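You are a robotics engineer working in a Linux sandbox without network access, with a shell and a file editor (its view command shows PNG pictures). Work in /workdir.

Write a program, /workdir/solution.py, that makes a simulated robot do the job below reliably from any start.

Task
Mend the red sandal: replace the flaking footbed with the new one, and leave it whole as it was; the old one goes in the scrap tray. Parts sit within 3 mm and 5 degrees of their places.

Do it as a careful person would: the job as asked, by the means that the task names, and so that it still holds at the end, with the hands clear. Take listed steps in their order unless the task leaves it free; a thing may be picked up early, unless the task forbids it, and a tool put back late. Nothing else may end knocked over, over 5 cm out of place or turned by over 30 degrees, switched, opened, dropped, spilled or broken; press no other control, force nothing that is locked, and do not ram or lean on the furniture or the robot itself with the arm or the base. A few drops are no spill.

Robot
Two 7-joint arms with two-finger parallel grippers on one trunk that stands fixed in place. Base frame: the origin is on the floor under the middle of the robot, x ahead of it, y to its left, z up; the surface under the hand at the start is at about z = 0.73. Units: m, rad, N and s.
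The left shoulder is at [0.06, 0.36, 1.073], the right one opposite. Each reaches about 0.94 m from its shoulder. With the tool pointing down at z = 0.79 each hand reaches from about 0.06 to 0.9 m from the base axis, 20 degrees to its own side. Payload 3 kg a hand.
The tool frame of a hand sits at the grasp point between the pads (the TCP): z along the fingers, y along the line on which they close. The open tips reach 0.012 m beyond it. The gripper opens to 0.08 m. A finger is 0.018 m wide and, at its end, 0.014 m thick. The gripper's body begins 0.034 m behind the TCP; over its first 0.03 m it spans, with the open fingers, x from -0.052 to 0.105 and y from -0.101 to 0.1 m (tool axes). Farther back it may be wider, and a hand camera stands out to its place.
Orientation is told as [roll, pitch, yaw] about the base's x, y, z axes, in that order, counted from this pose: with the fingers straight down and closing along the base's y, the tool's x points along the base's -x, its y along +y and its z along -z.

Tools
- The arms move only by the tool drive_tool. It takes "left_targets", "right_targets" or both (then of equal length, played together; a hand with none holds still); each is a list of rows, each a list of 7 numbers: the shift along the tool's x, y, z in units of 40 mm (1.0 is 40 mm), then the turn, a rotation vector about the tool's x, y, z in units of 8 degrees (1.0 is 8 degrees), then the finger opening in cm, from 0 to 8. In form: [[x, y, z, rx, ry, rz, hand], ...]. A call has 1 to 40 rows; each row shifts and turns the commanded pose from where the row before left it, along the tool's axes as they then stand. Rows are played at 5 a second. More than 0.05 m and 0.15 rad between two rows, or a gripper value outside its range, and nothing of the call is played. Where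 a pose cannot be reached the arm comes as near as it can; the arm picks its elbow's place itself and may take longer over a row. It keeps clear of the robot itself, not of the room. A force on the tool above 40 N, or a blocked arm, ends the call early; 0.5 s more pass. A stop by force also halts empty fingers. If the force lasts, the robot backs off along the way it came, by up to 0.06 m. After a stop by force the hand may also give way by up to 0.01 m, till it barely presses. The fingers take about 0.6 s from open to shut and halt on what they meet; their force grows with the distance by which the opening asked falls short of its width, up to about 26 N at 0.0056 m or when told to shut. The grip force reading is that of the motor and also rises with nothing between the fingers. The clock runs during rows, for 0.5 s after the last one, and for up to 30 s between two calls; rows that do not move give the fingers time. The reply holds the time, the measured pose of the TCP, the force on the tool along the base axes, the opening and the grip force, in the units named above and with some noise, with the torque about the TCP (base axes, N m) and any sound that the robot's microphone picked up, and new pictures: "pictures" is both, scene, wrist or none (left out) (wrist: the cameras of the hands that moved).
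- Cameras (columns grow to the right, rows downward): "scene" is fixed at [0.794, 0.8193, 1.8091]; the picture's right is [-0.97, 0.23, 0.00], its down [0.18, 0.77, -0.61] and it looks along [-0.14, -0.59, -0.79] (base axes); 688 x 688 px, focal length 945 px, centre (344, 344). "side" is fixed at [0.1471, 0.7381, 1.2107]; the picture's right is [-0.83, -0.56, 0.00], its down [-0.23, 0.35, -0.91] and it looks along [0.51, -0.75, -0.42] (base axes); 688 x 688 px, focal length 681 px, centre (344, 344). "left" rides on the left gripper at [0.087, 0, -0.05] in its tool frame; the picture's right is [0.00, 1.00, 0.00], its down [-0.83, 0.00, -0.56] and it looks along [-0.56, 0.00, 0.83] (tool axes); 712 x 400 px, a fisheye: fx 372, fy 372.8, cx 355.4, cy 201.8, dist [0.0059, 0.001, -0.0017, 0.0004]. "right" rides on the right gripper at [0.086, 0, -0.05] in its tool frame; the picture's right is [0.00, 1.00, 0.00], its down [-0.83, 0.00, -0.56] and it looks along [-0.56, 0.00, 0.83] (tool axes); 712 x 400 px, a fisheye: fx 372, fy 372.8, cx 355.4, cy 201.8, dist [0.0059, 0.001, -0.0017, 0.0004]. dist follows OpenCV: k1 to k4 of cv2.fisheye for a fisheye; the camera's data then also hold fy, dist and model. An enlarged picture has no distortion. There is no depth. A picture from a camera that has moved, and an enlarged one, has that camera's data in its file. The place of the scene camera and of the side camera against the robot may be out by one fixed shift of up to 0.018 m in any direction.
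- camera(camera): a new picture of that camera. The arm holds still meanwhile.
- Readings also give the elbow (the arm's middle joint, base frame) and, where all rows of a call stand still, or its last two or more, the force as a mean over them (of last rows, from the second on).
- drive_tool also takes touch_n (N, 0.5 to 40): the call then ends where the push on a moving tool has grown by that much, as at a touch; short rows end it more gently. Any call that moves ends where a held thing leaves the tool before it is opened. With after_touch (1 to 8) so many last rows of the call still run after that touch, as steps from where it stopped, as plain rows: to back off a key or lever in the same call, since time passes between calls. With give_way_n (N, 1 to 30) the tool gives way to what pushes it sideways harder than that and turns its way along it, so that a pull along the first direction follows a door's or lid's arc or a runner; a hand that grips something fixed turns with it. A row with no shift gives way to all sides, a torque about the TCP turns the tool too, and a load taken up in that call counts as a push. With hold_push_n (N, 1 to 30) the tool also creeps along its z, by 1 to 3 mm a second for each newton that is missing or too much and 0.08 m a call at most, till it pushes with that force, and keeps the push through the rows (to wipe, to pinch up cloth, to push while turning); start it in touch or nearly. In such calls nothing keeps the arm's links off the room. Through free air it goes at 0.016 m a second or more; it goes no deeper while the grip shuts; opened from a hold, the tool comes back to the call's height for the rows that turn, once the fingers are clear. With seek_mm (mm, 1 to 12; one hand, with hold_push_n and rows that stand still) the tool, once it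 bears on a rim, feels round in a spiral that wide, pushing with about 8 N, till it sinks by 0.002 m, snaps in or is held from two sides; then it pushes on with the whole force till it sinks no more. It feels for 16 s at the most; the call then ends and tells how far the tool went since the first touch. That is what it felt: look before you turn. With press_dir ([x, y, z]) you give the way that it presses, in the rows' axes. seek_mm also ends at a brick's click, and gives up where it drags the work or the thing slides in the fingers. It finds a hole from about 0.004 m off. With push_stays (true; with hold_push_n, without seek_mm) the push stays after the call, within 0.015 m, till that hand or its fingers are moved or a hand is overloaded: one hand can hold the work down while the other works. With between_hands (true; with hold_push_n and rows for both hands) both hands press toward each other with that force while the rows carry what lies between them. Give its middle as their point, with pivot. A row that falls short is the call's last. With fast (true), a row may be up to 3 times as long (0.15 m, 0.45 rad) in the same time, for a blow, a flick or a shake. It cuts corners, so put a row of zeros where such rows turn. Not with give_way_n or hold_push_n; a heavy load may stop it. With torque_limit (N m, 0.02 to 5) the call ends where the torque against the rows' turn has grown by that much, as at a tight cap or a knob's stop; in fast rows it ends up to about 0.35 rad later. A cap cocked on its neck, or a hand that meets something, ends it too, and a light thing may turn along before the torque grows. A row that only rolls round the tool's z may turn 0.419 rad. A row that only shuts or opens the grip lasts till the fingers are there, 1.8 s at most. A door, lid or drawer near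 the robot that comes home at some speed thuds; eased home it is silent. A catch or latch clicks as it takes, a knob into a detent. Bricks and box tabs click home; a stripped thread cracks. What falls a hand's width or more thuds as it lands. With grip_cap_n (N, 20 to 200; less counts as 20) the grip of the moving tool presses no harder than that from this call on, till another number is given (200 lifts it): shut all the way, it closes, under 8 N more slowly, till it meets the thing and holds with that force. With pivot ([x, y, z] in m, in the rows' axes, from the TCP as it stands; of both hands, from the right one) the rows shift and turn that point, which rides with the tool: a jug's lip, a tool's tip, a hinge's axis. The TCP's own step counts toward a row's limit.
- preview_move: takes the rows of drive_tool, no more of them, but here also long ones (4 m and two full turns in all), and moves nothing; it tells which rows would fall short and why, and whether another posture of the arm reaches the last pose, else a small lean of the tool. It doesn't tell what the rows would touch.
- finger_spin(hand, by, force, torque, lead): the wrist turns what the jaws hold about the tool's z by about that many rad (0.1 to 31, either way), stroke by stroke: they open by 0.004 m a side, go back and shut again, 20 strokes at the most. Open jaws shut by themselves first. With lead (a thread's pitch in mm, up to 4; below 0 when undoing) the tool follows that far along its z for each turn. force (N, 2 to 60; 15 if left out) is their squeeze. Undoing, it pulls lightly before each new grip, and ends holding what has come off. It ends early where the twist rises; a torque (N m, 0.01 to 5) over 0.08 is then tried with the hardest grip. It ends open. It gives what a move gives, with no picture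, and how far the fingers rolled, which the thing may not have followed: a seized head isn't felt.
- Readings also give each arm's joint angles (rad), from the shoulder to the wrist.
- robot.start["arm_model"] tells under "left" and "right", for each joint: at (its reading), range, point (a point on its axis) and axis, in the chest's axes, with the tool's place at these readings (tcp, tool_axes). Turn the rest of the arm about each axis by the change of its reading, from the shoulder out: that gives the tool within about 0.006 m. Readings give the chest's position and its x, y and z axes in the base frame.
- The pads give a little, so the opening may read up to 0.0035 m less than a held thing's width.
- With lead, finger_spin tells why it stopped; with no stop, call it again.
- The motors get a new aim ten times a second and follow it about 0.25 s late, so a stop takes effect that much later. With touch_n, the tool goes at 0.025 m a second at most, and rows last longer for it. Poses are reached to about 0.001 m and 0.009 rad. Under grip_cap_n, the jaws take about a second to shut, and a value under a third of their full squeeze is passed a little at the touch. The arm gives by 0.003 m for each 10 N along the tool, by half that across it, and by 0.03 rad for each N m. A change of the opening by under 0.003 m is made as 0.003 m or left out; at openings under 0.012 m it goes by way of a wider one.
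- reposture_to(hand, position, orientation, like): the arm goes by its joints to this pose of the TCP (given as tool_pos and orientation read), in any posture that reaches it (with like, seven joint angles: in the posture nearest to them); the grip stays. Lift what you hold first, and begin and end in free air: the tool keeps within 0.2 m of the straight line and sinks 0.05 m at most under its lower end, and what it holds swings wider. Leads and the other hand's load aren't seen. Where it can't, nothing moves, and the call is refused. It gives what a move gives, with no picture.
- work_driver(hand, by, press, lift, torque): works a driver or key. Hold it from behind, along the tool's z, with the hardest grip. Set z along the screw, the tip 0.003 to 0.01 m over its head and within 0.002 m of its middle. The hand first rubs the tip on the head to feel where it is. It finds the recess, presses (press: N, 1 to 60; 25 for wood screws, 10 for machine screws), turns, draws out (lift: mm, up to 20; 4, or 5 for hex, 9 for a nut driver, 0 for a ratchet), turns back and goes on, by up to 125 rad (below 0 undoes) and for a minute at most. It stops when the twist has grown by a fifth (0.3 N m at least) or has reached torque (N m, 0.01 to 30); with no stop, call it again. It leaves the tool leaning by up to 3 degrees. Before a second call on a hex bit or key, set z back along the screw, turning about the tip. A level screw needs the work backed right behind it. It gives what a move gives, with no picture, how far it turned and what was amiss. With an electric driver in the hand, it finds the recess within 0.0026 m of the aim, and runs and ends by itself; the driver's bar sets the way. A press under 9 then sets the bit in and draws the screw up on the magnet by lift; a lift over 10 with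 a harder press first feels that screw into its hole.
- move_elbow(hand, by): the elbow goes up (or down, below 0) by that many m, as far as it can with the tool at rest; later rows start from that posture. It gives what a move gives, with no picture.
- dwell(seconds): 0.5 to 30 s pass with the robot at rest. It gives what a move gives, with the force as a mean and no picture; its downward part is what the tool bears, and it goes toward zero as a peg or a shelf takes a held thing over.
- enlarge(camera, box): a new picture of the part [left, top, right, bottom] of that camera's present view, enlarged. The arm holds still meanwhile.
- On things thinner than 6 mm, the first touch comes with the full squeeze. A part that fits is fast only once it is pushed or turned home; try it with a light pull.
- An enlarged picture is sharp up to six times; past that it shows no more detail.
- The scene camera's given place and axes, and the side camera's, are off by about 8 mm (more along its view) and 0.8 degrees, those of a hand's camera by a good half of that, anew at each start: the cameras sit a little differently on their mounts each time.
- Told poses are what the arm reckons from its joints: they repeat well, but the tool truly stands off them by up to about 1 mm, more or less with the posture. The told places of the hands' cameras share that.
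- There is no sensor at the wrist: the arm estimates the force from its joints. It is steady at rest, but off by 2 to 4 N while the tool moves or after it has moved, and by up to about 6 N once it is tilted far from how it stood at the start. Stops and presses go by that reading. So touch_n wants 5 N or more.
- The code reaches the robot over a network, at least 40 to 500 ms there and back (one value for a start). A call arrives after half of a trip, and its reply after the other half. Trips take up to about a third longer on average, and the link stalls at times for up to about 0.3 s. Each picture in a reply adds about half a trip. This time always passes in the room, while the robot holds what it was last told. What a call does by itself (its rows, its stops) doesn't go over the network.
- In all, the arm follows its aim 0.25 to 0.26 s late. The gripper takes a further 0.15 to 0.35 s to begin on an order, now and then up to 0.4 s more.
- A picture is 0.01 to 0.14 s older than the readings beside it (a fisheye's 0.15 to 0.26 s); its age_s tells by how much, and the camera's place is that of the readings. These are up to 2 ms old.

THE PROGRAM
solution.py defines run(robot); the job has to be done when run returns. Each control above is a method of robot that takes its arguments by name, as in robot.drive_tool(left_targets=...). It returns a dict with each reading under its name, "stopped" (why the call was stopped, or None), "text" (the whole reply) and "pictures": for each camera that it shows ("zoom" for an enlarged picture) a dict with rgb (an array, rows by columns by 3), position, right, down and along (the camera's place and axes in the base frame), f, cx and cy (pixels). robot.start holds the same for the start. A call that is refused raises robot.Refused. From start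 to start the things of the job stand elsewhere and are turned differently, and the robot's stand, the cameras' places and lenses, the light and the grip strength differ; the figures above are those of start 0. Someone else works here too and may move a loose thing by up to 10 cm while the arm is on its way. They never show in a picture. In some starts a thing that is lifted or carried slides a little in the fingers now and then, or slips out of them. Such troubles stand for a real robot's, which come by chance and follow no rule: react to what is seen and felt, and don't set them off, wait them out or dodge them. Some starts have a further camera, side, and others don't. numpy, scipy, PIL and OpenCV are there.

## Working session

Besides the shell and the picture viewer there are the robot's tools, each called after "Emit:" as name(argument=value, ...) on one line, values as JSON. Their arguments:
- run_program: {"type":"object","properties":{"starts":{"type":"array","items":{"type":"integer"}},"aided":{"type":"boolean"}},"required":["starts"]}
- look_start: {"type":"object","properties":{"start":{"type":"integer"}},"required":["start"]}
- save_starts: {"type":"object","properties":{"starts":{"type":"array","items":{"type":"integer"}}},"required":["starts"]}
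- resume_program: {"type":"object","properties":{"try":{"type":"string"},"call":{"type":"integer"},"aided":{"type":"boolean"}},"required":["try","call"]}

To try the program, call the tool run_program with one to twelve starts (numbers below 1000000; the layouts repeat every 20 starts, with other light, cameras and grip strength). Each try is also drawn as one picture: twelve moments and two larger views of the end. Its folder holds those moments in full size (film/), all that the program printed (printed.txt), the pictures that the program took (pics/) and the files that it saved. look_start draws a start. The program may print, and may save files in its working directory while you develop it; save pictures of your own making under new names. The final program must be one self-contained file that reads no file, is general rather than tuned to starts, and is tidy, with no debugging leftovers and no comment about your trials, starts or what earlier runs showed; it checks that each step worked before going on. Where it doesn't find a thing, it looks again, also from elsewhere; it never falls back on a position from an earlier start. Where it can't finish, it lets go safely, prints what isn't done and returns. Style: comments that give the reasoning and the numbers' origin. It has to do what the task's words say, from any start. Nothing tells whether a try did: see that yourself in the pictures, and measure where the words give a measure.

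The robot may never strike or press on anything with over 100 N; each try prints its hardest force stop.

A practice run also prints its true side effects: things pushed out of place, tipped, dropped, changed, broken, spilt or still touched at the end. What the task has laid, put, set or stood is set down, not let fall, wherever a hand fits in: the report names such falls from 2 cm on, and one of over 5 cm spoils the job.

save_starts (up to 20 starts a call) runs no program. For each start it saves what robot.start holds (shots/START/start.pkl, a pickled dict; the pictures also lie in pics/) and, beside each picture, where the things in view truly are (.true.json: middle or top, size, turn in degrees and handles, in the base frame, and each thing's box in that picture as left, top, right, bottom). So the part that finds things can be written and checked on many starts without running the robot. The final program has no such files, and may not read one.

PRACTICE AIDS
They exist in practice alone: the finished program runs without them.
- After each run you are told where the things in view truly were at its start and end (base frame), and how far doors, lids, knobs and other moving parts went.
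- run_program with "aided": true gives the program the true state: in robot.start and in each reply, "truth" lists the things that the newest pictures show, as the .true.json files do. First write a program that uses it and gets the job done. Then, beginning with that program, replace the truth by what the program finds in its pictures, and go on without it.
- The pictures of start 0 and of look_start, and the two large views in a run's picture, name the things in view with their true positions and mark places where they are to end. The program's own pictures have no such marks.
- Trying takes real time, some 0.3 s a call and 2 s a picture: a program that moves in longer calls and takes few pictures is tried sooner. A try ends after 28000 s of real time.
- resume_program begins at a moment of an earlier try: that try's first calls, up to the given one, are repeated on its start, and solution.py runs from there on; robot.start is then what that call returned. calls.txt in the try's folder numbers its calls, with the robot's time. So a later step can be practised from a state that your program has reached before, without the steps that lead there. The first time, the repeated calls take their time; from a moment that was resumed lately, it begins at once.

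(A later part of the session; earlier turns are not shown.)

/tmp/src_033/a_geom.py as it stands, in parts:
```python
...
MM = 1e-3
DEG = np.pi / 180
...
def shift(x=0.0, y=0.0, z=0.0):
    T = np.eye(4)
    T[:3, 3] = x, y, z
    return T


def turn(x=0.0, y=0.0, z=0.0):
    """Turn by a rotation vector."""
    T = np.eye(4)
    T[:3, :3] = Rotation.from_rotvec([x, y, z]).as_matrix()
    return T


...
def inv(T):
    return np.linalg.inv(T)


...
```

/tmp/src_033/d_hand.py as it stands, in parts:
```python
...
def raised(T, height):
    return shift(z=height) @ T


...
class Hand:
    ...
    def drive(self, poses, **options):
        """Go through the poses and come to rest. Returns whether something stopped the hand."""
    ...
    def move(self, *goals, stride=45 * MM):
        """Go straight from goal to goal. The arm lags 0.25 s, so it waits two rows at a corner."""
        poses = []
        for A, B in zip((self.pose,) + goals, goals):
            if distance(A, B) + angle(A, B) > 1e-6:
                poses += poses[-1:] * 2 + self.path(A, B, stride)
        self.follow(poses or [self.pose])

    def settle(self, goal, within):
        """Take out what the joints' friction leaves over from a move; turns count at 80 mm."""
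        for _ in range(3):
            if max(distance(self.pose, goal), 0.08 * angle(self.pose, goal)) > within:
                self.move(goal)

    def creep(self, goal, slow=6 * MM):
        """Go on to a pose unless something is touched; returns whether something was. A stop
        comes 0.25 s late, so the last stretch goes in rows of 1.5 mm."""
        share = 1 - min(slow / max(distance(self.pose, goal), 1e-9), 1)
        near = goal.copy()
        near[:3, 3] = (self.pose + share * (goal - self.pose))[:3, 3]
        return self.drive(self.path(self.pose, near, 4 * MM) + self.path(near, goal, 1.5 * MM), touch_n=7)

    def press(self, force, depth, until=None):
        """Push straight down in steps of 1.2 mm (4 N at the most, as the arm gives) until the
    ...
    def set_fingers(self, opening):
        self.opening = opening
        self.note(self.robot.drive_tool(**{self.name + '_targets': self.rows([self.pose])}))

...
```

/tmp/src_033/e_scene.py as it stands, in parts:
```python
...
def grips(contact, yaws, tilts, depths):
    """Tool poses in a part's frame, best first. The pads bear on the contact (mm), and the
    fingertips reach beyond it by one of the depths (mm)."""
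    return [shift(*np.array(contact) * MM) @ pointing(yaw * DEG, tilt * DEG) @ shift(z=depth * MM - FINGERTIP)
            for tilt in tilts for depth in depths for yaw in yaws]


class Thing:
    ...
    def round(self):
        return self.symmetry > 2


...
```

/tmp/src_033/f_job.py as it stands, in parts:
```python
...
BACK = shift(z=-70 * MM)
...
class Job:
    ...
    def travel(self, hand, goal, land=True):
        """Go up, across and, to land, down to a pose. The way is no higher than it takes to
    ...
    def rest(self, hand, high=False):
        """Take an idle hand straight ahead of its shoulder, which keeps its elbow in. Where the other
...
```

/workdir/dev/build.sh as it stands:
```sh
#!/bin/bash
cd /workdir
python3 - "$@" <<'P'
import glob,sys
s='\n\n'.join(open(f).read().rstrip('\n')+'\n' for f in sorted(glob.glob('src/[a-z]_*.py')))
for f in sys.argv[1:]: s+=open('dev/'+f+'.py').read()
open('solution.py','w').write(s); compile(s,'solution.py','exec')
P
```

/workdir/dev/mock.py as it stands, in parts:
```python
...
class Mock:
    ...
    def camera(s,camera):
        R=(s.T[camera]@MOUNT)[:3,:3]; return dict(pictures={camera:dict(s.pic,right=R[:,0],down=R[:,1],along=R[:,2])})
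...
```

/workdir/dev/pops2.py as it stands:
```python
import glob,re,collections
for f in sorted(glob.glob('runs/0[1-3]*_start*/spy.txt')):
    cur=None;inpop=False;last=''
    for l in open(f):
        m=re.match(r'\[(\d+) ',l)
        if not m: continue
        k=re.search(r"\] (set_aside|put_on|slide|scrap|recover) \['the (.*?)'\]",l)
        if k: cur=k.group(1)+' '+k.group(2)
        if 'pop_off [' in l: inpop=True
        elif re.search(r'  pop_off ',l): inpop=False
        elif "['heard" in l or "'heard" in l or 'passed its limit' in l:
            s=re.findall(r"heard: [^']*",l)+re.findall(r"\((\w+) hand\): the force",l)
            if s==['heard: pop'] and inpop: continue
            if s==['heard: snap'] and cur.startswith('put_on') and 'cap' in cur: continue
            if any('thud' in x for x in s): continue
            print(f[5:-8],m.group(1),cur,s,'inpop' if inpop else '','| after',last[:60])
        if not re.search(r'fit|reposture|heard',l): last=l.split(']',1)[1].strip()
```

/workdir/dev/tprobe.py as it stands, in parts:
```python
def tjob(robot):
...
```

```bash
cd /workdir; cat src/e_scene.py
```

```text
# ---------------------------------------------------------------------------------------------
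# What is where
# ---------------------------------------------------------------------------------------------

def grips(contact, yaws, tilts, depths):
    """Tool poses in a part's frame, best first. The pads bear on the contact (mm), and the
    fingertips reach beyond it by one of the depths (mm)."""
    return [shift(*np.array(contact) * MM) @ pointing(yaw * DEG, tilt * DEG) @ shift(z=depth * MM - FINGERTIP)
            for tilt in tilts for depth in depths for yaw in yaws]


class Thing:
    """A shape and its pose. A part has also a seat on the sole, grips, its width in them (mm),
    and the angles about its y axis at which it may lie if it topples."""

    def __init__(self, name, mesh, symmetry=1, seat=None, grips=(), width=0, falls=()):
        self.name, self.mesh, self.symmetry = name, mesh, symmetry
        self.seat, self.grips, self.width = seat, grips, width * MM
        self.rests = [np.eye(4)] + [mesh.toppled(fall * DEG) for fall in falls]
        self.pose, self.lost = None, False

    @property
    def opening(self):
        """8 mm of room beside each pad cover the errors of sight and of the arm many times."""
        return min(self.width + 16 * MM, 80 * MM)

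    @property
    def centre(self):
        return apply(self.pose, self.mesh.centre)

    @property
    def round(self):
        return self.symmetry > 2


class Scene:
    """The things of the job, which of them sit on the sole, and what else is on the table."""

    def __init__(self):
        def seat(x, y, z, yaw=0):
            return shift(x * MM, y * MM, z * MM) @ turn(z=yaw * DEG)

        all_round = sorted(range(-150, 181, 30), key=abs)
        # Sole and stand are cut away under a footbed's waist, so the fingers can reach below it
        # there. The shallow grips are for a footbed that has fallen.
        waist = grips((-22, -3.5, 2.5), (0, 180), (0,), (9, 4, 1.5, 0.5))
        self.old, self.new = (Thing(name, Mesh(footbed_solids(paint), 2), 1, seat(0, 0, SOLE_TOP), waist, 61)
                              for name, paint in (('the old footbed', BROWN), ('the new footbed', CREAM)))
        self.pad = Thing('the heel pad', Mesh([lathe(PAD_PROFILE, BLUE, n=32)], 1.5, creases=True), 12,
                         seat(-90, 0, SOLE_TOP), grips((0, 0, 9), all_round, (0, 20), (2.5,)), 34, (90, 180))
        self.toe = Thing('the toe strap', Mesh(toe_strap_solids(), 1.5), 2,
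                         seat(55, 0, FOOTBED_TOP), grips((0, 0, 39), (90, -90), (0, 20, -20), (10,)), 37.5)
        self.ankle = Thing('the ankle strap', Mesh(ankle_strap_solids(), 1.5), 1,
                           seat(-78, 0, FOOTBED_TOP), grips((-4, 0, 58), (0, 180), (0, 20, -20), (6,)), 64.5, (80, -90))
        # A cap's first grip leans outwards, since the straps stand 10 to 15 mm from it.
        cap = Mesh([lathe(CAP_PROFILE, [[BLANK]] + [[BRASS]] * 6)], 1, creases=True)
        self.caps = [Thing(f'the {"left" if y > 0 else "right"} {"front" if x > 0 else "rear"} cap', cap, 12,
                           seat(x, y, TAB_TOP, -90 * np.sign(y)), grips((0, 0, 6), all_round, (18, 0), (1.5,)),
                           13, (90, 130, 180))
                     for x, y in POSTS]
        self.sandal = Thing('the sandal', None)
        self.tray = Thing('the scrap tray', Mesh(tray_solids(), 4), 2)
        self.parts = [self.old, self.new, self.pad, self.toe, self.ankle] + self.caps
        self.seated = [part for part in self.parts if part is not self.new]
        self._assemblies = {}
        self.update_sandal()
        self.height = TABLE_HEIGHT
        # The new footbed's first pose. The stand under it stays there and is no wider.
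        self.stand = None
        self.taken, self.fixtures = np.zeros((0, 2)), np.zeros((0, 3))

    def assembly(self, *without):
        """The sole with the parts that sit on it, as one mesh."""
        parts = tuple(part for part in self.parts if part in self.seated and part not in without)
        if parts not in self._assemblies:
            solids = [moved(solid, *part.seat[:3, 3] / MM) for part in parts for solid in part.mesh.solids]
            self._assemblies[parts] = Mesh(sole_solids() + solids, 2)
        return self._assemblies[parts]

    def update_sandal(self):
        """Its shape follows from the parts on it. It is held by the toe strap, or else by the
        footbed; both drag the sole along by its posts."""
        sandal = self.sandal
        sandal.mesh, sandal.grips = self.assembly(), []
        for handle in (self.old, self.new, self.toe):
            if handle in self.seated:
                sandal.grips, sandal.width = [handle.seat @ grip for grip in handle.grips[:2]], handle.width

    def put(self, thing, pose):
        """Note where a thing is; the sandal takes its parts along."""
        thing.pose = pose
        if thing is self.sandal:
            for part in self.seated:
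                part.pose = pose @ part.seat

    def set_seated(self, part, seated):
        self.seated = [other for other in self.seated if other is not part] + ([part] if seated else [])
        self.update_sandal()
        self.put(self.sandal, self.sandal.pose)

    def misfit(self, part):
        """How far a part is from its seat: a distance and an angle."""
        seat = self.sandal.pose @ part.seat
        return distance(part.pose, seat), lean(inv(seat) @ part.pose) if part.round else angle(part.pose, seat)

    def sits_right(self, part):
        """The task allows 3 mm and 5 degrees; 1 mm and 2 degrees of that go to the measurement."""
        off, turned = self.misfit(part)
        return off < 2 * MM and turned < 3 * DEG

    def is_fast(self, part):
        """Whether a part is a cap so far down on its post that it may have clicked."""
        return part in self.caps and self.misfit(part)[0] < 4 * MM

    def is_scrapped(self):
        """Whether the old footbed lies flat, all of it inside the tray's rim and below it."""
        points = apply(inv(self.tray.pose) @ self.old.pose, self.old.mesh.vertices)
        return (abs(points) < TRAY_RIM).all()

    def grounded(self, mesh, pose):
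        """Views from above tell a height to 4 mm only. What is that near the table, or the
        tray's floor 4 mm over it, lies on it."""
        in_tray = (abs(apply(inv(self.tray.pose) @ pose, mesh.centre)[:2]) < TRAY_RIM[:2]).all()
        gap = apply(pose, mesh.vertices)[:, 2].min() - self.height - 4 * MM * in_tray
        return raised(pose, -gap) if abs(gap) < 5 * MM else pose

    def shapes(self, *without):
        """Mesh and pose of everything known, less some things."""
        shapes = [(thing.mesh, thing.pose) for thing in self.parts + [self.tray]
                  if thing not in self.seated + list(without)]
        if self.sandal not in without:
            shapes.append((self.assembly(*without), self.sandal.pose))
        return [(mesh, pose) for mesh, pose in shapes if pose is not None]

    def cloud(self, without=None):
        """Points on everything that a hand could hit, less one thing."""
        stand = [] if self.stand is None else [(self.new.mesh, raised(self.stand, -5 * MM))]
        return np.vstack([self.fixtures] + [apply(pose, mesh.cloud) for mesh, pose in self.shapes(without) + stand])

    def room(self, without=None):
        """A function that gives, for points, how far the bare table reaches around each."""
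        tree = cKDTree(np.vstack([self.taken, self.cloud(without)[:, :2]]))
        return lambda points: tree.query(points[..., :2], distance_upper_bound=0.1)[0].clip(0, 0.1)

    def map_table(self, views):
        """Mark where no view shows bare table and no known thing lies. Beyond the table's near
        edge that is a wall or the leaflet, whose face rises 2.75 to 1 up to 0.265 m."""
        cell = 5 * MM
        x, y = np.meshgrid(np.arange(0.15, 1.15, cell), np.arange(-0.8, 0.8, cell), indexing='ij')
        cells = np.stack([x, y, np.full_like(x, self.height)], -1)
        self.fixtures = np.zeros((0, 3))
        bare = cKDTree(self.cloud()[:, :2]).query(cells[..., :2], distance_upper_bound=0.1)[0] < 10 * MM
        for view in views:
            bare |= pick_up(view.colour(TABLE) * view.unblocked(), view.project(cells), outside=0) > 0.6
        # Joints and scuffs in the planks are narrower than 25 mm, and so are green specks elsewhere.
        for operation in (cv2.MORPH_CLOSE, cv2.MORPH_OPEN):
            bare = cv2.morphologyEx(bare.astype(np.uint8), operation, np.ones((5, 5)))
        patches = cv2.connectedComponents(bare)[1]
        bare = patches == np.bincount(patches[bare > 0]).argmax()
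        self.taken = cells[~bare][:, :2]
        edge = np.percentile(x[bare.argmax(0), 0][abs(y[0]) < 0.35], 90)
        tops = np.minimum(3 * (x - np.maximum.accumulate(np.where(bare, x, -1), axis=0)), 0.275)
        rim = ~bare & (x > edge + 0.02) & (cv2.dilate(bare.astype(np.uint8), np.ones((41, 41))) > 0)
        rim[1::2] = rim[:, 1::2] = False
        self.fixtures = np.vstack([(cells + (tops - drop)[..., None] * UP)[rim & (tops > drop)]
                                   for drop in np.arange(0, 0.275, 0.035)])
```

```bash
cd /workdir; python3 dev/pops2.py | cut -c1-170; grep -n "gripper_force" runs/033_start200/calls.txt | head -2 | cut -c1-200; sed -n 70,112p runs/033_start200/calls.txt | cut -c1-150
```

```text
011_start0 55 set_aside left rear cap ['heard: pop']  | after press right F 12.0 [0.5543 0.0171 0.8095]
011_start0 82 set_aside left front cap ['heard: pop']  | after press right F 13.1 [0.5541 0.0166 0.8095]
011_start0 109 set_aside right rear cap ['heard: pop']  | after press left F 12.6 [0.5559 0.0462 0.8091]
012_start0 60 set_aside left rear cap ['heard: pop']  | after press right F 13.8 [0.5543 0.0162 0.8094]
012_start0 78 set_aside left front cap ['right']  | after shut left gap 13.0 gf 26.3
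012_start0 78 set_aside left front cap ['right']  | after ['stopped in row 6 (right hand): the force on the tool passe
012_start21 57 set_aside left rear cap ['heard: pop']  | after press right F 13.8 [ 0.5557 -0.0149  0.8099]
012_start21 81 set_aside left front cap ['heard: pop', 'right']  | after press right F 12.6 [ 0.5543 -0.0147  0.8095]
012_start21 81 set_aside left front cap ['right']  | after press right F 12.6 [ 0.5543 -0.0147  0.8095]
012_start25 58 set_aside left rear cap ['heard: pop']  | after press right F 12.5 [ 0.6455 -0.0138  0.8099]
012_start25 85 set_aside left front cap ['heard: pop']  | after press right F 12.0 [ 0.6472 -0.0138  0.8098]
012_start25 111 set_aside right rear cap ['heard: pop']  | after press left F 14.0 [0.6466 0.015  0.8093]
012_start25 137 set_aside right front cap ['heard: pop']  | after press left F 14.0 [0.6474 0.0153 0.8093]
012_start28 58 set_aside left rear cap ['heard: pop', 'right']  | after press right F 12.6 [ 0.5543 -0.0047  0.8094]
012_start28 58 set_aside left rear cap ['right']  | after press right F 12.6 [ 0.5543 -0.0047  0.8094]
013_start0 62 set_aside left rear cap ['heard: pop']  | after press right F 13.5 [0.5501 0.0478 0.8091]
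013_start0 89 set_aside left front cap ['heard: pop']  | after press right F 10.1 [0.555  0.0383 0.8099]
013_start0 117 set_aside right rear cap ['heard: pop']  | after press left F 10.1 [0.5487 0.0162 0.8089]
013_start0 144 set_aside right front cap ['heard: pop']  | after press left F 10.6 [0.5559 0.025  0.8097]
013_start21 59 set_aside left rear cap ['heard: pop']  | after press right F 9.9 [0.549  0.0145 0.8095]
013_start28 64 set_aside left rear cap ['heard: pop']  | after press right F 12.4 [0.5497 0.0269 0.8094]
013_start28 93 set_aside left front cap ['heard: pop']  | after press right F 10.2 [0.5563 0.0156 0.81  ]
013_start28 122 set_aside right rear cap ['heard: pop']  | after press left F 12.2 [ 0.5464 -0.0052  0.8097]
013_start28 149 set_aside right front cap ['heard: pop']  | after press left F 9.9 [0.5548 0.0051 0.8106]
013_start28 151 set_aside right front cap ['right']  | after press left F 9.9 [0.5548 0.0051 0.8106]
013_start28 151 set_aside right front cap ['right']  | after ['stopped in row 21 (right hand): the force on the tool pass
014_start21 60 set_aside left rear cap ['heard: pop']  | after press right F 9.1 [0.5506 0.0082 0.8103]
014_start21 87 set_aside left front cap ['heard: pop']  | after press right F 11.0 [ 0.5571 -0.0066  0.8105]
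014_start21 115 set_aside right rear cap ['heard: pop']  | after press left F 10.8 [ 0.5495 -0.0083  0.8099]
014_start21 143 set_aside right front cap ['heard: pop']  | after press left F 9.5 [0.5566 0.0057 0.81  ]
014_start22 59 set_aside left rear cap ['heard: pop']  | after press right F 10.3 [0.5482 0.0086 0.8101]
014_start22 85 set_aside left front cap ['heard: pop']  | after press right F 10.5 [ 0.5542 -0.0037  0.8104]
014_start22 113 set_aside right rear cap ['heard: pop']  | after press left F 9.0 [ 0.5472 -0.0082  0.8102]
014_start22 139 set_aside right front cap ['heard: pop']  | after press left F 11.0 [0.555  0.0056 0.8102]
014_start23 62 set_aside left rear cap ['heard: pop']  | after press right F 12.4 [0.5477 0.0088 0.8098]
014_start23 89 set_aside left front cap ['heard: pop']  | after press right F 12.6 [ 0.554  -0.0063  0.81  ]
014_start23 116 set_aside right rear cap ['heard: pop']  | after press left F 10.3 [ 0.5476 -0.0079  0.8102]
014_start23 143 set_aside right front cap ['heard: pop']  | after press left F 9.4 [0.5545 0.0049 0.8102]
014_start24 61 set_aside left rear cap ['heard: pop']  | after press right F 9.9 [0.5489 0.0085 0.8106]
014_start24 88 set_aside left front cap ['heard: pop']  | after press right F 10.1 [ 0.5553 -0.006   0.8106]
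014_start24 115 set_aside right rear cap ['heard: pop']  | after press left F 10.7 [ 0.5486 -0.0071  0.81  ]
014_start24 144 set_aside right front cap ['heard: pop']  | after press left F 13.4 [0.5549 0.0052 0.81  ]
014_start25 60 set_aside left rear cap ['heard: pop']  | after press right F 9.2 [0.6392 0.0087 0.8103]
014_start25 87 set_aside left front cap ['heard: pop']  | after press right F 10.8 [ 0.6457 -0.0047  0.8104]
014_start25 116 set_aside right rear cap ['heard: pop']  | after press left F 10.9 [ 0.6379 -0.0071  0.8101]
014_start25 143 set_aside right front cap ['heard: pop']  | after press left F 9.2 [0.6464 0.0065 0.8102]
014_start27 62 set_aside left rear cap ['heard: pop']  | after press right F 10.0 [0.5478 0.0089 0.8101]
014_start27 90 set_aside left front cap ['heard: pop']  | after press right F 12.2 [ 0.5553 -0.0052  0.81  ]
014_start27 118 set_aside right rear cap ['heard: pop']  | after press left F 9.6 [ 0.5484 -0.0075  0.8101]
014_start27 148 set_aside right front cap ['heard: pop']  | after press left F 13.5 [0.5561 0.0051 0.8102]
014_start29 60 set_aside left rear cap ['heard: pop']  | after press right F 9.2 [0.548  0.0093 0.81  ]
014_start29 86 set_aside left front cap ['heard: pop']  | after press right F 10.5 [ 0.5535 -0.0055  0.81  ]
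014_start29 113 set_aside right rear cap ['heard: pop']  | after press left F 9.4 [ 0.5486 -0.0086  0.81  ]
014_start29 140 set_aside right front cap ['heard: pop']  | after press left F 9.6 [0.5556 0.0053 0.8099]
014_start30 59 set_aside left rear cap ['heard: pop']  | after press right F 9.4 [0.5478 0.018  0.8093]
014_start31 61 set_aside left rear cap ['heard: pop']  | after press right F 10.8 [0.5482 0.0081 0.8099]
014_start31 88 set_aside left front cap ['heard: pop']  | after press right F 10.4 [ 0.5557 -0.0067  0.81  ]
014_start31 116 set_aside right rear cap ['heard: pop']  | after press left F 12.2 [ 0.5483 -0.0097  0.8096]
014_start31 144 set_aside right front cap ['heard: pop']  | after press left F 9.8 [0.5551 0.004  0.8098]
014_start32 64 set_aside left rear cap ['heard: pop']  | after press right F 10.1 [0.5481 0.0104 0.81  ]
014_start32 93 set_aside left front cap ['heard: pop']  | after press right F 12.4 [ 0.5543 -0.0027  0.8099]
014_start32 121 set_aside right rear cap ['heard: pop']  | after press left F 9.3 [ 0.5465 -0.0069  0.8106]
014_start32 148 set_aside right front cap ['heard: pop']  | after press left F 9.6 [0.5533 0.0062 0.8106]
014_start32 170 set_aside ankle strap ['left']  | after shut left gap 64.3 gf 41.1
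018_start25 66 set_aside left rear cap ['heard: pop']  | after press right F 9.3 [0.6406 0.0088 0.8103]
018_start25 92 set_aside left front cap ['heard: pop']  | after press right F 10.8 [ 0.6469 -0.0054  0.8105]
018_start25 124 set_aside right rear cap ['heard: pop']  | after press left F 12.2 [ 0.6404 -0.0078  0.8098]
018_start25 151 set_aside right front cap ['heard: pop']  | after press left F 10.5 [0.6473 0.0061 0.8099]
018_start28 64 set_aside left rear cap ['heard: pop']  | after press right F 10.8 [0.5488 0.0202 0.8103]
018_start28 90 set_aside left front cap ['heard: pop']  | after press right F 9.1 [0.5567 0.0053 0.8103]
018_start28 118 set_aside right rear cap ['heard: pop']  | after press left F 10.2 [0.5483 0.0025 0.8107]
018_start28 145 set_aside right front cap ['heard: pop']  | after press left F 12.0 [0.5557 0.0156 0.8105]
018_start30 66 set_aside left rear cap ['heard: pop']  | after press right F 10.6 [0.5481 0.0181 0.8092]
018_start30 95 set_aside left front cap ['heard: pop']  | after press right F 11.8 [0.5537 0.0046 0.8093]
018_start30 122 set_aside right rear cap ['heard: pop']  | after press left F 9.1 [0.5457 0.0017 0.8095]
018_start30 148 set_aside right front cap ['heard: pop']  | after press left F 10.4 [0.5542 0.0156 0.8094]
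018_start31 64 set_aside left rear cap ['heard: pop']  | after press right F 10.0 [0.5479 0.0094 0.81  ]
018_start31 90 set_aside left front cap ['heard: pop']  | after press right F 9.9 [ 0.5538 -0.0047  0.8099]
018_start31 118 set_aside right rear cap ['heard: pop']  | after press left F 11.1 [ 0.5463 -0.0073  0.8096]
018_start31 145 set_aside right front cap ['heard: pop']  | after press left F 10.3 [0.5533 0.0048 0.8098]
018_start33 63 set_aside left rear cap ['heard: pop']  | after press right F 10.2 [0.5509 0.0098 0.8091]
018_start33 90 set_aside left front cap ['heard: pop']  | after press right F 9.1 [ 0.5566 -0.0045  0.809 ]
018_start33 118 set_aside right rear cap ['heard: pop']  | after press left F 9.9 [ 0.5493 -0.0075  0.8099]
018_start33 145 set_aside right front cap ['heard: pop']  | after press left F 10.6 [0.5557 0.0058 0.8101]
018_start34 58 set_aside left rear cap ['heard: pop']  | after press right F 11.2 [0.5499 0.0099 0.8098]
018_start34 87 set_aside left front cap ['heard: pop']  | after press right F 11.3 [ 0.5551 -0.0036  0.8098]
018_start34 117 set_aside right rear cap ['heard: pop']  | after press left F 10.1 [ 0.5475 -0.0076  0.8097]
018_start34 143 set_aside right front cap ['heard: pop']  | after press left F 11.0 [0.555  0.007  0.8098]
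018_start35 66 set_aside left rear cap ['heard: pop']  | after press right F 9.5 [0.5482 0.0085 0.8098]
018_start35 91 set_aside left front cap ['heard: pop']  | after press right F 10.1 [ 0.5544 -0.0053  0.8101]
018_start35 117 set_aside right rear cap ['heard: pop']  | after press left F 10.0 [ 0.5474 -0.0092  0.8098]
018_start35 144 set_aside right front cap ['heard: pop']  | after press left F 10.1 [0.5549 0.0054 0.8097]
018_start36 65 set_aside left rear cap ['heard: pop']  | after press right F 9.8 [0.548  0.0081 0.8108]
018_start36 91 set_aside left front cap ['heard: pop']  | after press right F 10.6 [ 0.555  -0.0042  0.8105]
018_start36 120 set_aside right rear cap ['heard: pop']  | after press left F 11.2 [ 0.5479 -0.0069  0.8099]
018_start36 147 set_aside right front cap ['heard: pop']  | after press left F 12.8 [0.5555 0.0059 0.8101]
018_start37 67 set_aside left rear cap ['heard: pop']  | after press right F 10.0 [0.5476 0.0095 0.8101]
018_start37 93 set_aside left front cap ['heard: pop']  | after press right F 10.0 [ 0.5541 -0.0041  0.8102]
018_start37 121 set_aside right rear cap ['heard: pop']  | after press left F 9.1 [ 0.5471 -0.0076  0.8095]
018_start37 149 set_aside right front cap ['heard: pop']  | after press left F 11.4 [0.5545 0.0053 0.8093]
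018_start38 67 set_aside left rear cap ['heard: pop']  | after press right F 9.0 [0.5494 0.0092 0.81  ]
018_start38 94 set_aside left front cap ['heard: pop']  | after press right F 11.3 [ 0.5562 -0.0047  0.8101]
018_start38 122 set_aside right rear cap ['heard: pop']  | after press left F 9.7 [ 0.5478 -0.008   0.8099]
018_start38 148 set_aside right front cap ['heard: pop']  | after press left F 10.6 [0.556  0.0058 0.8102]
018_start39 67 set_aside left rear cap ['heard: pop']  | after press right F 10.0 [0.5482 0.0075 0.8106]
018_start39 93 set_aside left front cap ['heard: pop']  | after press right F 9.9 [ 0.5542 -0.0068  0.8106]
018_start39 120 set_aside right rear cap ['heard: pop']  | after press left F 9.5 [ 0.5476 -0.0084  0.8104]
018_start39 146 set_aside right front cap ['heard: pop']  | after press left F 9.5 [0.5552 0.0055 0.8104]
018_start46 62 set_aside left rear cap ['heard: pop']  | after press right F 10.2 [0.5475 0.0074 0.8104]
018_start46 89 set_aside left front cap ['heard: pop']  | after press right F 9.7 [ 0.5543 -0.0057  0.8102]
018_start46 116 set_aside right rear cap ['heard: pop', 'left']  | after press left F 12.7 [ 0.548  -0.0091  0.8098]
020_start0 68 set_aside left rear cap ['heard: pop']  | after press right F 9.9 [0.5484 0.0403 0.8102]
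020_start0 97 set_aside left front cap ['heard: pop']  | after press right F 11.7 [0.5533 0.0263 0.8101]
020_start0 127 set_aside right rear cap ['heard: pop', 'left']  | after press left F 11.2 [0.5455 0.0227 0.8095]
020_start0 155 set_aside right front cap ['heard: pop']  | after press left F 10.8 [0.5531 0.0351 0.8098]
020_start1 68 set_aside left rear cap ['heard: pop']  | after press right F 10.6 [0.5494 0.0076 0.8101]
020_start1 97 set_aside left front cap ['heard: pop']  | after press right F 10.9 [ 0.5555 -0.0068  0.8103]
020_start1 128 set_aside right rear cap ['heard: pop']  | after press left F 10.7 [ 0.5482 -0.0096  0.8101]
020_start1 155 set_aside right front cap ['heard: pop']  | after press left F 9.8 [0.5558 0.0044 0.8101]
020_start10 69 set_aside left rear cap ['heard: pop']  | after press right F 9.1 [0.5483 0.0197 0.8096]
020_start10 99 set_aside left front cap ['heard: pop']  | after press right F 9.3 [0.5539 0.0059 0.8098]
020_start10 130 set_aside right rear cap ['heard: pop']  | after press left F 10.6 [0.5466 0.0021 0.8098]
020_start10 157 set_aside right front cap ['heard: pop']  | after press left F 11.1 [0.554  0.0158 0.8102]
020_start11 69 set_aside left rear cap ['heard: pop']  | after press right F 9.7 [0.5491 0.0086 0.81  ]
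020_start11 101 set_aside left front cap ['heard: pop']  | after press right F 9.6 [ 0.5555 -0.0062  0.8102]
020_start11 131 set_aside right rear cap ['heard: pop']  | after press left F 10.6 [ 0.5487 -0.0094  0.8099]
020_start11 162 set_aside right front cap ['heard: pop']  | after press left F 10.3 [0.556  0.0038 0.8098]
020_start2 67 set_aside left rear cap ['heard: pop']  | after press right F 10.2 [0.5471 0.0089 0.8098]
020_start2 69 set_aside left rear cap ['right']  | after press right F 10.2 [0.5471 0.0089 0.8098]
020_start2 69 set_aside left rear cap ['right']  | after ['stopped in row 2 (right hand): the force on the tool passe
020_start2 141 set_aside left front cap ['heard: pop']  | after press right F 12.1 [ 0.5543 -0.0062  0.8098]
020_start2 171 set_aside right rear cap ['heard: pop']  | after press left F 9.7 [ 0.5484 -0.0081  0.8094]
020_start2 201 set_aside right front cap ['heard: pop']  | after press left F 11.1 [0.5556 0.006  0.8094]
020_start3 69 set_aside left rear cap ['heard: pop']  | after press right F 10.4 [0.5476 0.0101 0.8094]
020_start3 97 set_aside left front cap ['heard: pop']  | after press right F 10.3 [ 0.5543 -0.004   0.8098]
020_start3 126 set_aside right rear cap ['heard: pop']  | after press left F 10.0 [ 0.546  -0.0076  0.8096]
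020_start3 158 set_aside right front cap ['heard: pop']  | after press left F 12.6 [0.5535 0.006  0.8098]
020_start4 68 set_aside left rear cap ['heard: pop']  | after press right F 9.9 [0.5495 0.0096 0.8096]
020_start4 96 set_aside left front cap ['heard: pop']  | after press right F 9.3 [ 0.5557 -0.0052  0.8095]
020_start4 127 set_aside right rear cap ['heard: pop']  | after press left F 11.2 [ 0.5474 -0.008   0.8097]
020_start4 155 set_aside right front cap ['heard: pop']  | after press left F 10.3 [0.5547 0.0049 0.8099]
020_start5 70 set_aside left rear cap ['heard: pop']  | after press right F 12.1 [0.6398 0.0104 0.8104]
020_start5 99 set_aside left front cap ['heard: pop']  | after press right F 10.1 [ 0.6468 -0.005   0.8102]
020_start5 130 set_aside right rear cap ['heard: pop']  | after press left F 9.1 [ 0.6395 -0.0082  0.8098]
020_start5 158 set_aside right front cap ['heard: pop']  | after press left F 11.2 [0.6471 0.006  0.8101]
020_start6 67 set_aside left rear cap ['heard: pop']  | after press right F 9.4 [0.5504 0.008  0.8101]
020_start6 97 set_aside left front cap ['heard: pop']  | after press right F 10.4 [ 0.5577 -0.0068  0.8103]
020_start6 130 set_aside right rear cap ['heard: pop']  | after press left F 9.3 [ 0.5491 -0.0094  0.8099]
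020_start6 161 set_aside right front cap ['heard: pop']  | after press left F 9.6 [0.5556 0.0047 0.8104]
020_start7 71 set_aside left rear cap ['heard: pop']  | after press right F 11.0 [0.5473 0.0093 0.8099]
020_start7 100 set_aside left front cap ['heard: pop']  | after press right F 9.8 [ 0.5527 -0.0047  0.81  ]
020_start7 133 set_aside right rear cap ['heard: pop']  | after press left F 10.3 [ 0.5487 -0.0087  0.8097]
020_start7 162 set_aside right front cap ['heard: pop']  | after press left F 11.0 [0.5563 0.0052 0.81  ]
020_start8 66 set_aside left rear cap ['heard: pop']  | after press right F 9.6 [0.5474 0.0191 0.8098]
020_start8 98 set_aside left front cap ['heard: pop']  | after press right F 10.9 [0.5528 0.0048 0.81  ]
020_start8 131 set_aside right rear cap ['heard: pop']  | after press left F 11.0 [0.5462 0.0016 0.8102]
020_start8 160 set_aside right front cap ['heard: pop']  | after press left F 13.0 [0.5535 0.0158 0.8102]
020_start9 65 set_aside left rear cap ['heard: pop']  | after press right F 12.0 [0.5484 0.0084 0.8102]
020_start9 92 set_aside left front cap ['heard: pop']  | after press right F 9.8 [ 0.5551 -0.005   0.8105]
020_start9 126 set_aside right rear cap ['heard: pop']  | after press left F 10.0 [ 0.5471 -0.0085  0.8098]
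020_start9 154 set_aside right front cap ['heard: pop']  | after press left F 9.3 [0.5546 0.0052 0.8097]
024_start0 67 set_aside left rear cap ['heard: pop']  | after press right F 9.7 [0.549  0.0391 0.81  ]
024_start0 143 set_aside left front cap ['heard: pop']  | after press right F 11.1 [0.5547 0.0258 0.81  ]
024_start0 174 set_aside right rear cap ['heard: pop']  | after press left F 10.5 [0.5483 0.022  0.8099]
024_start0 202 set_aside right front cap ['heard: pop']  | after press left F 11.2 [0.5554 0.0351 0.8098]
024_start1 68 set_aside left rear cap ['heard: pop']  | after press right F 9.2 [0.5499 0.0083 0.8101]
024_start1 98 set_aside left front cap ['heard: pop']  | after press right F 9.8 [ 0.5569 -0.0064  0.8102]
024_start1 131 set_aside right rear cap ['heard: pop']  | after press left F 10.9 [ 0.5488 -0.0095  0.8103]
024_start1 160 set_aside right front cap ['heard: pop']  | after press left F 10.5 [0.5573 0.0051 0.8101]
024_start10 68 set_aside left rear cap ['heard: pop']  | after press right F 10.8 [0.5487 0.0192 0.8097]
024_start10 99 set_aside left front cap ['heard: pop']  | after press right F 10.3 [0.5555 0.0055 0.8097]
024_start10 130 set_aside right rear cap ['heard: pop']  | after press left F 10.0 [0.5486 0.0022 0.81  ]
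024_start10 160 set_aside right front cap ['heard: pop']  | after press left F 10.1 [0.5569 0.0152 0.81  ]
024_start11 66 set_aside left rear cap ['heard: pop']  | after press right F 9.2 [0.5477 0.0091 0.8101]
024_start11 96 set_aside left front cap ['heard: pop']  | after press right F 10.9 [ 0.5543 -0.006   0.8099]
024_start11 129 set_aside right rear cap ['heard: pop']  | after press left F 13.0 [ 0.5457 -0.0091  0.8098]
024_start11 159 set_aside right front cap ['heard: pop']  | after press left F 9.8 [0.554  0.0046 0.8101]
024_start2 69 set_aside left rear cap ['heard: pop', 'right']  | after press right F 10.2 [0.547  0.0099 0.8098]
024_start2 99 set_aside left front cap ['heard: pop']  | after press right F 9.2 [ 0.5532 -0.0056  0.8098]
024_start2 130 set_aside right rear cap ['heard: pop']  | after press left F 9.7 [ 0.5474 -0.0079  0.8093]
024_start2 161 set_aside right front cap ['heard: pop']  | after press left F 11.4 [0.5552 0.0067 0.8094]
024_start3 70 set_aside left rear cap ['heard: pop']  | after press right F 10.7 [0.5479 0.01   0.8091]
024_start3 103 set_aside left front cap ['heard: pop']  | after press right F 12.1 [ 0.5547 -0.0037  0.8096]
024_start3 134 set_aside right rear cap ['heard: pop']  | after press left F 9.2 [ 0.5466 -0.0071  0.8096]
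024_start3 163 set_aside right front cap ['heard: pop']  | after press left F 10.8 [0.5538 0.0064 0.8096]
024_start4 68 set_aside left rear cap ['heard: pop']  | after press right F 9.4 [0.5483 0.0085 0.8096]
024_start4 99 set_aside left front cap ['heard: pop']  | after press right F 10.6 [ 0.5545 -0.0037  0.8099]
024_start4 151 set_aside right rear cap ['heard: pop']  | after press left F 11.0 [ 0.5471 -0.0082  0.8098]
024_start4 179 set_aside right front cap ['heard: pop']  | after press left F 12.0 [0.5536 0.0052 0.8099]
024_start5 69 set_aside left rear cap ['heard: pop']  | after press right F 9.5 [0.6394 0.007  0.8102]
024_start5 99 set_aside left front cap ['heard: pop']  | after press right F 10.1 [ 0.6458 -0.0069  0.8104]
024_start5 132 set_aside right rear cap ['heard: pop']  | after press left F 9.3 [ 0.6393 -0.0105  0.8101]
024_start5 160 set_aside right front cap ['heard: pop']  | after press left F 10.7 [0.6467 0.0029 0.81  ]
024_start6 68 set_aside left rear cap ['heard: pop']  | after press right F 9.8 [0.549  0.0087 0.8101]
024_start6 155 set_aside left front cap ['heard: pop']  | after press right F 10.5 [ 0.5561 -0.0069  0.81  ]
024_start6 187 set_aside right rear cap ['heard: pop']  | after press left F 9.5 [ 0.5473 -0.0082  0.8102]
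024_start6 215 set_aside right front cap ['heard: pop']  | after press left F 11.0 [0.5552 0.0051 0.8101]
024_start7 69 set_aside left rear cap ['heard: pop']  | after press right F 9.5 [0.5464 0.0087 0.8097]
024_start7 99 set_aside left front cap ['heard: pop']  | after press right F 10.2 [ 0.5527 -0.0053  0.8098]
024_start7 130 set_aside right rear cap ['heard: pop']  | after press left F 12.4 [ 0.5481 -0.0082  0.8097]
024_start7 158 set_aside right front cap ['heard: pop']  | after press left F 13.1 [0.5571 0.0061 0.8098]
024_start8 66 set_aside left rear cap ['heard: pop']  | after press right F 10.5 [0.5494 0.02   0.8098]
024_start8 96 set_aside left front cap ['heard: pop']  | after press right F 9.3 [0.5558 0.007  0.8098]
024_start8 182 set_aside right rear cap ['heard: pop']  | after press left F 10.2 [0.5485 0.0039 0.8101]
024_start9 66 set_aside left rear cap ['heard: pop']  | after press right F 10.0 [0.5474 0.0082 0.8106]
024_start9 93 set_aside left front cap ['heard: pop']  | after press right F 9.8 [ 0.554  -0.0044  0.8105]
024_start9 127 set_aside right rear cap ['heard: pop']  | after press left F 11.2 [ 0.5471 -0.0078  0.8096]
024_start9 156 set_aside right front cap ['heard: pop']  | after press left F 9.0 [0.5535 0.0058 0.8098]
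024_start9 579 put_on right rear cap ['right']  | after creep right  at [ 0.413 -0.09   0.749] [ -0. -18.  30.] off 
025_start0 66 set_aside left rear cap ['heard: pop']  | after press right F 10.4 [0.5488 0.039  0.8102]
025_start0 136 set_aside left front cap ['heard: pop']  | after press right F 10.5 [0.5545 0.0259 0.8102]
025_start0 168 set_aside right rear cap ['heard: pop']  | after press left F 9.9 [0.5476 0.0225 0.8097]
025_start0 198 set_aside right front cap ['heard: pop']  | after press left F 10.7 [0.5544 0.0359 0.8097]
025_start1 71 set_aside left rear cap ['heard: pop']  | after press right F 10.7 [0.5474 0.0076 0.8102]
025_start1 102 set_aside left front cap ['heard: pop']  | after press right F 12.1 [ 0.555  -0.0059  0.8101]
025_start1 136 set_aside right rear cap ['heard: pop']  | after press left F 10.4 [ 0.5485 -0.0097  0.8099]
025_start1 166 set_aside right front cap ['heard: pop']  | after press left F 11.9 [0.5564 0.0039 0.8101]
025_start10 68 set_aside left rear cap ['heard: pop']  | after press right F 10.1 [0.5498 0.0196 0.8096]
025_start10 98 set_aside left front cap ['heard: pop']  | after press right F 10.2 [0.5549 0.006  0.8099]
025_start10 129 set_aside right rear cap ['heard: pop']  | after press left F 10.4 [0.5477 0.0018 0.8099]
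025_start10 164 set_aside right front cap ['heard: pop']  | after press left F 9.9 [0.5557 0.0148 0.8101]
025_start2 68 set_aside left rear cap ['heard: pop, pop', 'right']  | after press right F 11.2 [0.5474 0.0085 0.8099]
025_start3 69 set_aside left rear cap ['heard: pop']  | after press right F 9.1 [0.5488 0.0106 0.8094]
025_start3 100 set_aside left front cap ['heard: pop']  | after press right F 9.8 [ 0.5563 -0.0031  0.8095]
025_start3 131 set_aside right rear cap ['heard: pop']  | after press left F 9.8 [ 0.5478 -0.0068  0.8097]
025_start3 160 set_aside right front cap ['heard: pop']  | after press left F 10.2 [0.5554 0.007  0.8096]
025_start3 416 slide sandal ['right']  | after ## moved red sandal sole [0.501, 0.002, 0.747] [0.559, 0.016
025_start3 416 slide sandal ['right']  | after ['stopped in row 8 (right hand): the force on the tool passe
025_start3 416 slide sandal ['right']  | after gaps [77.3, 60.2] [array([0.572, 0.339, 1.012]), array([0.53
025_start3 416 slide sandal ['right']  | after gaps [77.3, 60.2] [array([0.572, 0.339, 1.012]), array([0.53
025_start4 69 set_aside left rear cap ['heard: pop']  | after press right F 9.0 [0.5483 0.009  0.8098]
025_start4 98 set_aside left front cap ['heard: pop']  | after press right F 9.2 [ 0.5555 -0.0032  0.8097]
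025_start4 129 set_aside right rear cap ['heard: pop']  | after press left F 10.1 [ 0.5472 -0.0066  0.8099]
025_start4 157 set_aside right front cap ['heard: pop']  | after press left F 10.6 [0.5544 0.0058 0.8098]
025_start6 68 set_aside left rear cap ['heard: pop']  | after press right F 13.6 [0.5489 0.0099 0.81  ]
025_start6 160 set_aside left front cap ['heard: pop']  | after press right F 11.0 [ 0.5558 -0.0073  0.8102]
025_start6 190 set_aside right rear cap ['heard: pop']  | after press left F 9.8 [ 0.5479 -0.009   0.8098]
025_start6 222 set_aside right front cap ['heard: pop']  | after press left F 12.4 [0.5559 0.005  0.8101]
025_start8 67 set_aside left rear cap ['heard: pop']  | after press right F 9.0 [0.5481 0.0184 0.8097]
025_start8 97 set_aside left front cap ['heard: pop']  | after press right F 10.6 [0.5554 0.0039 0.8099]
025_start8 184 set_aside right rear cap ['heard: pop']  | after press left F 10.3 [5.475e-01 7.000e-04 8.104e-01]
025_start9 67 set_aside left rear cap ['heard: pop']  | after press right F 12.1 [0.5491 0.007  0.8103]
025_start9 96 set_aside left front cap ['heard: pop', 'right']  | after press right F 9.7 [ 0.5558 -0.0062  0.8104]
025_start9 127 set_aside right rear cap ['heard: pop']  | after press left F 12.7 [ 0.5488 -0.0092  0.8098]
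025_start9 156 set_aside right front cap ['heard: pop']  | after press left F 10.3 [0.5556 0.0044 0.8097]
028_start11 45 slide sandal ['right']  | after ## moved red sandal sole [0.474, -0.029, 0.747] [0.478, -0.0
028_start11 45 slide sandal ['right']  | after ['stopped in row 8 (right hand): the force on the tool passe
028_start2 70 set_aside left rear cap ['heard: pop', 'right'] inpop | after pop_off ['left', 'right'] real 254
028_start3 287 set_aside right front cap ['heard: pop', 'left']  | after pop_off  hand F -7.1 holder F 13.6
028_start7 73 set_aside left rear cap ['heard: pop', 'right'] inpop | after pop_off ['left', 'right'] real 258
028_start8 100 set_aside left front cap ['heard: pop', 'right'] inpop | after pop_off ['left', 'right'] real 359
028_start9 68 set_aside left rear cap ['heard: pop', 'right'] inpop | after pop_off ['left', 'right'] real 216
028_start9 96 set_aside left front cap ['heard: pop', 'right'] inpop | after pop_off ['left', 'right'] real 333
032_start6 45 slide sandal ['heard: pop']  | after creep right  at [ 0.498 -0.03   0.796] [-0.  0. -4.] off [0.
70 134.8 s drive_tool
71 135.9 s drive_tool
72 137.0 s drive_tool
73 138.1 s drive_tool
74 139.2 s drive_tool
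75 141.6 s drive_tool
76 143.4 s drive_tool
77 144.7 s drive_tool
78 147.4 s drive_tool
79 148.6 s reposture_to
80 150.6 s drive_tool
81 150.7 s camera
82 151.0 s enlarge
83 153.7 s drive_tool
84 155.0 s drive_tool
85 156.9 s drive_tool
86 157.1 s camera
87 157.4 s enlarge
88 158.1 s preview_move
89 159.6 s drive_tool
90 160.9 s reposture_to
91 161.1 s camera
92 162.5 s drive_tool
93 167.0 s drive_tool
94 168.3 s drive_tool
95 171.0 s drive_tool
96 172.3 s drive_tool
97 174.0 s drive_tool
98 175.1 s drive_tool
99 176.2 s drive_tool
100 177.3 s drive_tool
101 178.4 s drive_tool
102 179.6 s drive_tool
103 180.7 s drive_tool
104 181.8 s drive_tool
105 182.9 s drive_tool
106 184.0 s drive_tool
107 185.1 s drive_tool
108 186.2 s drive_tool
109 187.3 s drive_tool
110 188.4 s drive_tool
111 189.5 s drive_tool
112 190.6 s drive_tool
```

```bash
cd /workdir; cat > dev/probe2.py <<'E'

def run(robot):
    job = Job(robot); L, R = job.left, job.right; L.opening = R.opening = 0; T = L.pose
    F = lambda h: h.readings[h.name + '_ft_force']
    R.press(9, 6 * MM); print(F(L), F(R), L.readings['left_gripper_force'])
    for k in range(7):
        s = L.drive([raised(L.pose, 0.6 * MM)])
    print('pulled', F(L), F(R), L.sounds, np.round((L.pose - T)[:3, 3] * 1e3, 1)); P = R.pose
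    for d in ((1.5, 0), (1.5, 0), (1.5, 0), (-4.5, 0), (-1.5, 0), (-1.5, 0), (-1.5, 0), (4.5, 0), (0, 2), (0, 2)):
        s = R.drive([shift(d[0] * MM, d[1] * MM, 0) @ R.pose]); print(d, F(L), F(R), R.sounds, s, np.round((R.pose - P)[:3, 3] * 1e3, 1)); R.sounds = ''
E
dev/build.sh probe2
```

```text
(no output)
```

Emit:
resume_program(try="033_start200", call=103)

```text
start 200: the program ran to its end; ended at 204 s after 21 calls; force stops 1, the hardest at 40 N; side effects: rs toe strap is still touched; rs cap1 is still touched; picture: runs/053_start200/film.png
truly, at the start (base frame, m): red sandal sole middle [0.611, 0.072, 0.747], turned -92.0 degrees; new footbed middle [0.622, 0.34, 0.748], turned 0.0 degrees; heel pad middle [0.613, 0.162, 0.757], turned -92.0 degrees; toe strap middle [0.609, 0.017, 0.775], turned -92.0 degrees; ankle strap middle [0.613, 0.15, 0.786], turned -92.0 degrees; brass cap middle [0.551, 0.019, 0.763], turned -92.0 degrees; brass cap middle [0.667, 0.015, 0.763], turned -92.0 degrees; brass cap middle [0.563, 0.133, 0.763], turned -92.0 degrees; brass cap middle [0.661, 0.13, 0.763], turned -92.0 degrees; flaking footbed middle [0.611, 0.072, 0.751], turned -92.0 degrees; scrap tray top [0.584, -0.197, 0.734], turned -95.0 degrees; scrap tray middle [0.584, -0.197, 0.745], turned -95.0 degrees; leaflet middle [0.879, 0.112, 0.863], turned -88.0 degrees
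truly, at the end (base frame, m): red sandal sole middle [0.501, 0.031, 0.747], turned 0.0 degrees; new footbed middle [0.622, 0.34, 0.748], turned 0.0 degrees; heel pad middle [0.411, 0.033, 0.757], turned -5.0 degrees; toe strap middle [0.556, 0.031, 0.775], turned 0.0 degrees; ankle strap middle [0.423, 0.033, 0.786], turned -1.0 degrees; brass cap middle [0.555, -0.027, 0.763], turned 0.0 degrees; brass cap middle [0.556, 0.089, 0.763], turned 0.0 degrees; brass cap middle [0.44, -0.017, 0.763], turned 0.0 degrees; brass cap middle [0.445, 0.135, 0.736], turned -1.0 degrees; flaking footbed middle [0.501, 0.031, 0.752], turned -1.0 degrees; scrap tray middle [0.584, -0.197, 0.745], turned -95.0 degrees; leaflet middle [0.879, 0.112, 0.863], turned -88.0 degrees
[1.5, 2.9, 0.5] [-4.3, -1.2, 20.8] 41.7
pulled [3.4, 2.6, -9.4] [-4.5, -1.1, 21.3]  [-0.7 -0.1  0.2]
(1.5, 0) [4.6, 2.6, -12.2] [-6.8, -3.0, 22.4]  False [ 1.3  0.3 -0.7]
(1.5, 0) [4.7, 2.5, -10.9] [-6.8, -1.7, 20.5]  False [ 2.4  0.1 -0.8]
(1.5, 0) [4.8, 2.7, -10.6] [-7.7, -2.9, 19.5]  False [ 3.3  0.1 -0.8]
(-4.5, 0) [2.4, 3.8, -10.8] [-2.1, 0.0, 20.5]  False [ 1.1  0.3 -0.1]
(-1.5, 0) [1.3, 4.4, -10.9] [0.5, 0.2, 21.0]  False [1.2 0.1 0.3]
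(-1.5, 0) [0.6, 4.0, -9.9] [4.1, 1.0, 19.7]  False [1.  0.  0.4]
(-1.5, 0) [-0.2, 3.7, -9.1] [7.9, 1.9, 19.0]  False [0.7 0.  0.9]
(4.5, 0) [1.6, 3.7, -10.9] [-2.2, 0.0, 21.4]  False [1.2 0.1 0.4]
(0, 2) [2.7, 3.8, -12.7] [-3.6, -4.3, 21.1]  False [1.3 0.5 0.2]
(0, 2) [3.6, 2.4, -0.8] [-3.4, -1.0, 6.7]  True [1.9 1.3 0.6]
```

```bash
cd /workdir; cat > dev/probe2.py <<'E'

def run(robot):
    job = tjob(robot); L, R = job.left, job.right; L.opening = R.opening = 0; sc = job.scene
    F = lambda h: (h.readings[h.name + '_ft_force'], h.readings[h.name + '_moment'])
    R.move(raised(R.pose, 6 * MM), stride=2 * MM); R.move(R.pose @ BACK); L.set_fingers(30 * MM); L.move(L.pose @ BACK); job.rest(R)
    G = sc.toe.pose @ grips((0, 38, 20), (-90,), (0,), (13,))[0]
    L.opening = 55 * MM; job.travel(L, G @ BACK); print(L.creep(G)); L.settle(G, 0.5 * MM); L.set_fingers(0); print('gap', L.gap, F(L), L.sounds)
    L.press(3, 3 * MM); H = L.pose; P = sc.toe.pose @ shift(-14.8 * MM, 0, 0)
    for k in range(1, 11):
        L.sounds = ''; s = L.drive([P @ turn(y=-k * DEG) @ inv(P) @ H]); print(k, F(L), round(L.gap * 1e3, 1), L.sounds, s)
        if s: break
    for t in robot.camera(camera='scene')['truth']:
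        if t['name'] in ('brass cap', 'toe strap', 'red sandal sole'): print(t['name'], t['centre'], t['tilt'])
E
dev/build.sh tprobe probe2
```

```text
(no output)
```

Emit:
resume_program(try="033_start200", call=103, aided=true)

```text
start 200: the program ran to its end; ended at 213 s after 23 calls; force stops 0; side effects: rs toe strap is still touched; rs ankle strap is still touched; picture: runs/054_start200/film.png
truly, at the start (base frame, m): red sandal sole middle [0.611, 0.072, 0.747], turned -92.0 degrees; new footbed middle [0.622, 0.34, 0.748], turned 0.0 degrees; heel pad middle [0.613, 0.162, 0.757], turned -92.0 degrees; toe strap middle [0.609, 0.017, 0.775], turned -92.0 degrees; ankle strap middle [0.613, 0.15, 0.786], turned -92.0 degrees; brass cap middle [0.551, 0.019, 0.763], turned -92.0 degrees; brass cap middle [0.667, 0.015, 0.763], turned -92.0 degrees; brass cap middle [0.563, 0.133, 0.763], turned -92.0 degrees; brass cap middle [0.661, 0.13, 0.763], turned -92.0 degrees; flaking footbed middle [0.611, 0.072, 0.751], turned -92.0 degrees; scrap tray top [0.584, -0.197, 0.734], turned -95.0 degrees; scrap tray middle [0.584, -0.197, 0.745], turned -95.0 degrees; leaflet middle [0.879, 0.112, 0.863], turned -88.0 degrees
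truly, at the end (base frame, m): red sandal sole middle [0.498, 0.031, 0.748], turned 0.0 degrees; new footbed middle [0.622, 0.34, 0.748], turned 0.0 degrees; heel pad middle [0.408, 0.031, 0.757], turned -4.0 degrees; toe strap middle [0.55, 0.031, 0.779], turned 0.0 degrees; ankle strap middle [0.419, 0.029, 0.787], turned 0.0 degrees; brass cap middle [0.552, -0.027, 0.768], turned 1.0 degrees; brass cap middle [0.552, 0.089, 0.767], turned -1.0 degrees; brass cap middle [0.438, -0.019, 0.763], turned 0.0 degrees; brass cap middle [0.445, 0.135, 0.736], turned -1.0 degrees; flaking footbed middle [0.498, 0.03, 0.752], turned 0.0 degrees; scrap tray top [0.584, -0.197, 0.734], turned -95.0 degrees; scrap tray middle [0.584, -0.197, 0.745], turned -95.0 degrees; leaflet middle [0.879, 0.112, 0.863], turned -88.0 degrees
False
gap 0.0335 ([-0.5, 0.4, 0.2], [0.03, 0.06, 0.12]) 
1 ([-0.6, 0.6, 5.0], [0.12, 0.35, 0.06]) 33.5  False
2 ([1.1, 1.4, 5.7], [0.06, 0.26, 0.05]) 33.5 heard: pop, pop False
3 ([0.5, 0.5, 6.3], [0.18, 0.45, 0.01]) 33.5  False
4 ([2.3, 1.5, 5.9], [-0.04, 0.59, -0.07]) 33.5  False
5 ([2.6, 1.8, 3.9], [-0.01, 0.65, -0.13]) 33.5  False
6 ([2.6, 2.8, 4.5], [-0.03, 0.65, -0.16]) 33.5  False
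7 ([3.3, 2.1, 5.3], [-0.03, 0.89, -0.13]) 33.5  False
8 ([4.0, 2.4, 5.4], [-0.18, 1.4, -0.26]) 33.5  False
9 ([5.6, 4.1, 5.7], [-0.31, 1.59, -0.43]) 33.5  False
10 ([5.8, 4.7, 9.6], [-0.43, 2.03, -0.54]) 33.5  False
red sandal sole [0.498, 0.031, 0.748] 1
toe strap [0.55, 0.031, 0.779] 9
brass cap [0.552, -0.027, 0.768] 9
brass cap [0.552, 0.089, 0.767] 6
brass cap [0.438, -0.019, 0.763] 1
brass cap [0.445, 0.135, 0.736] 0
```

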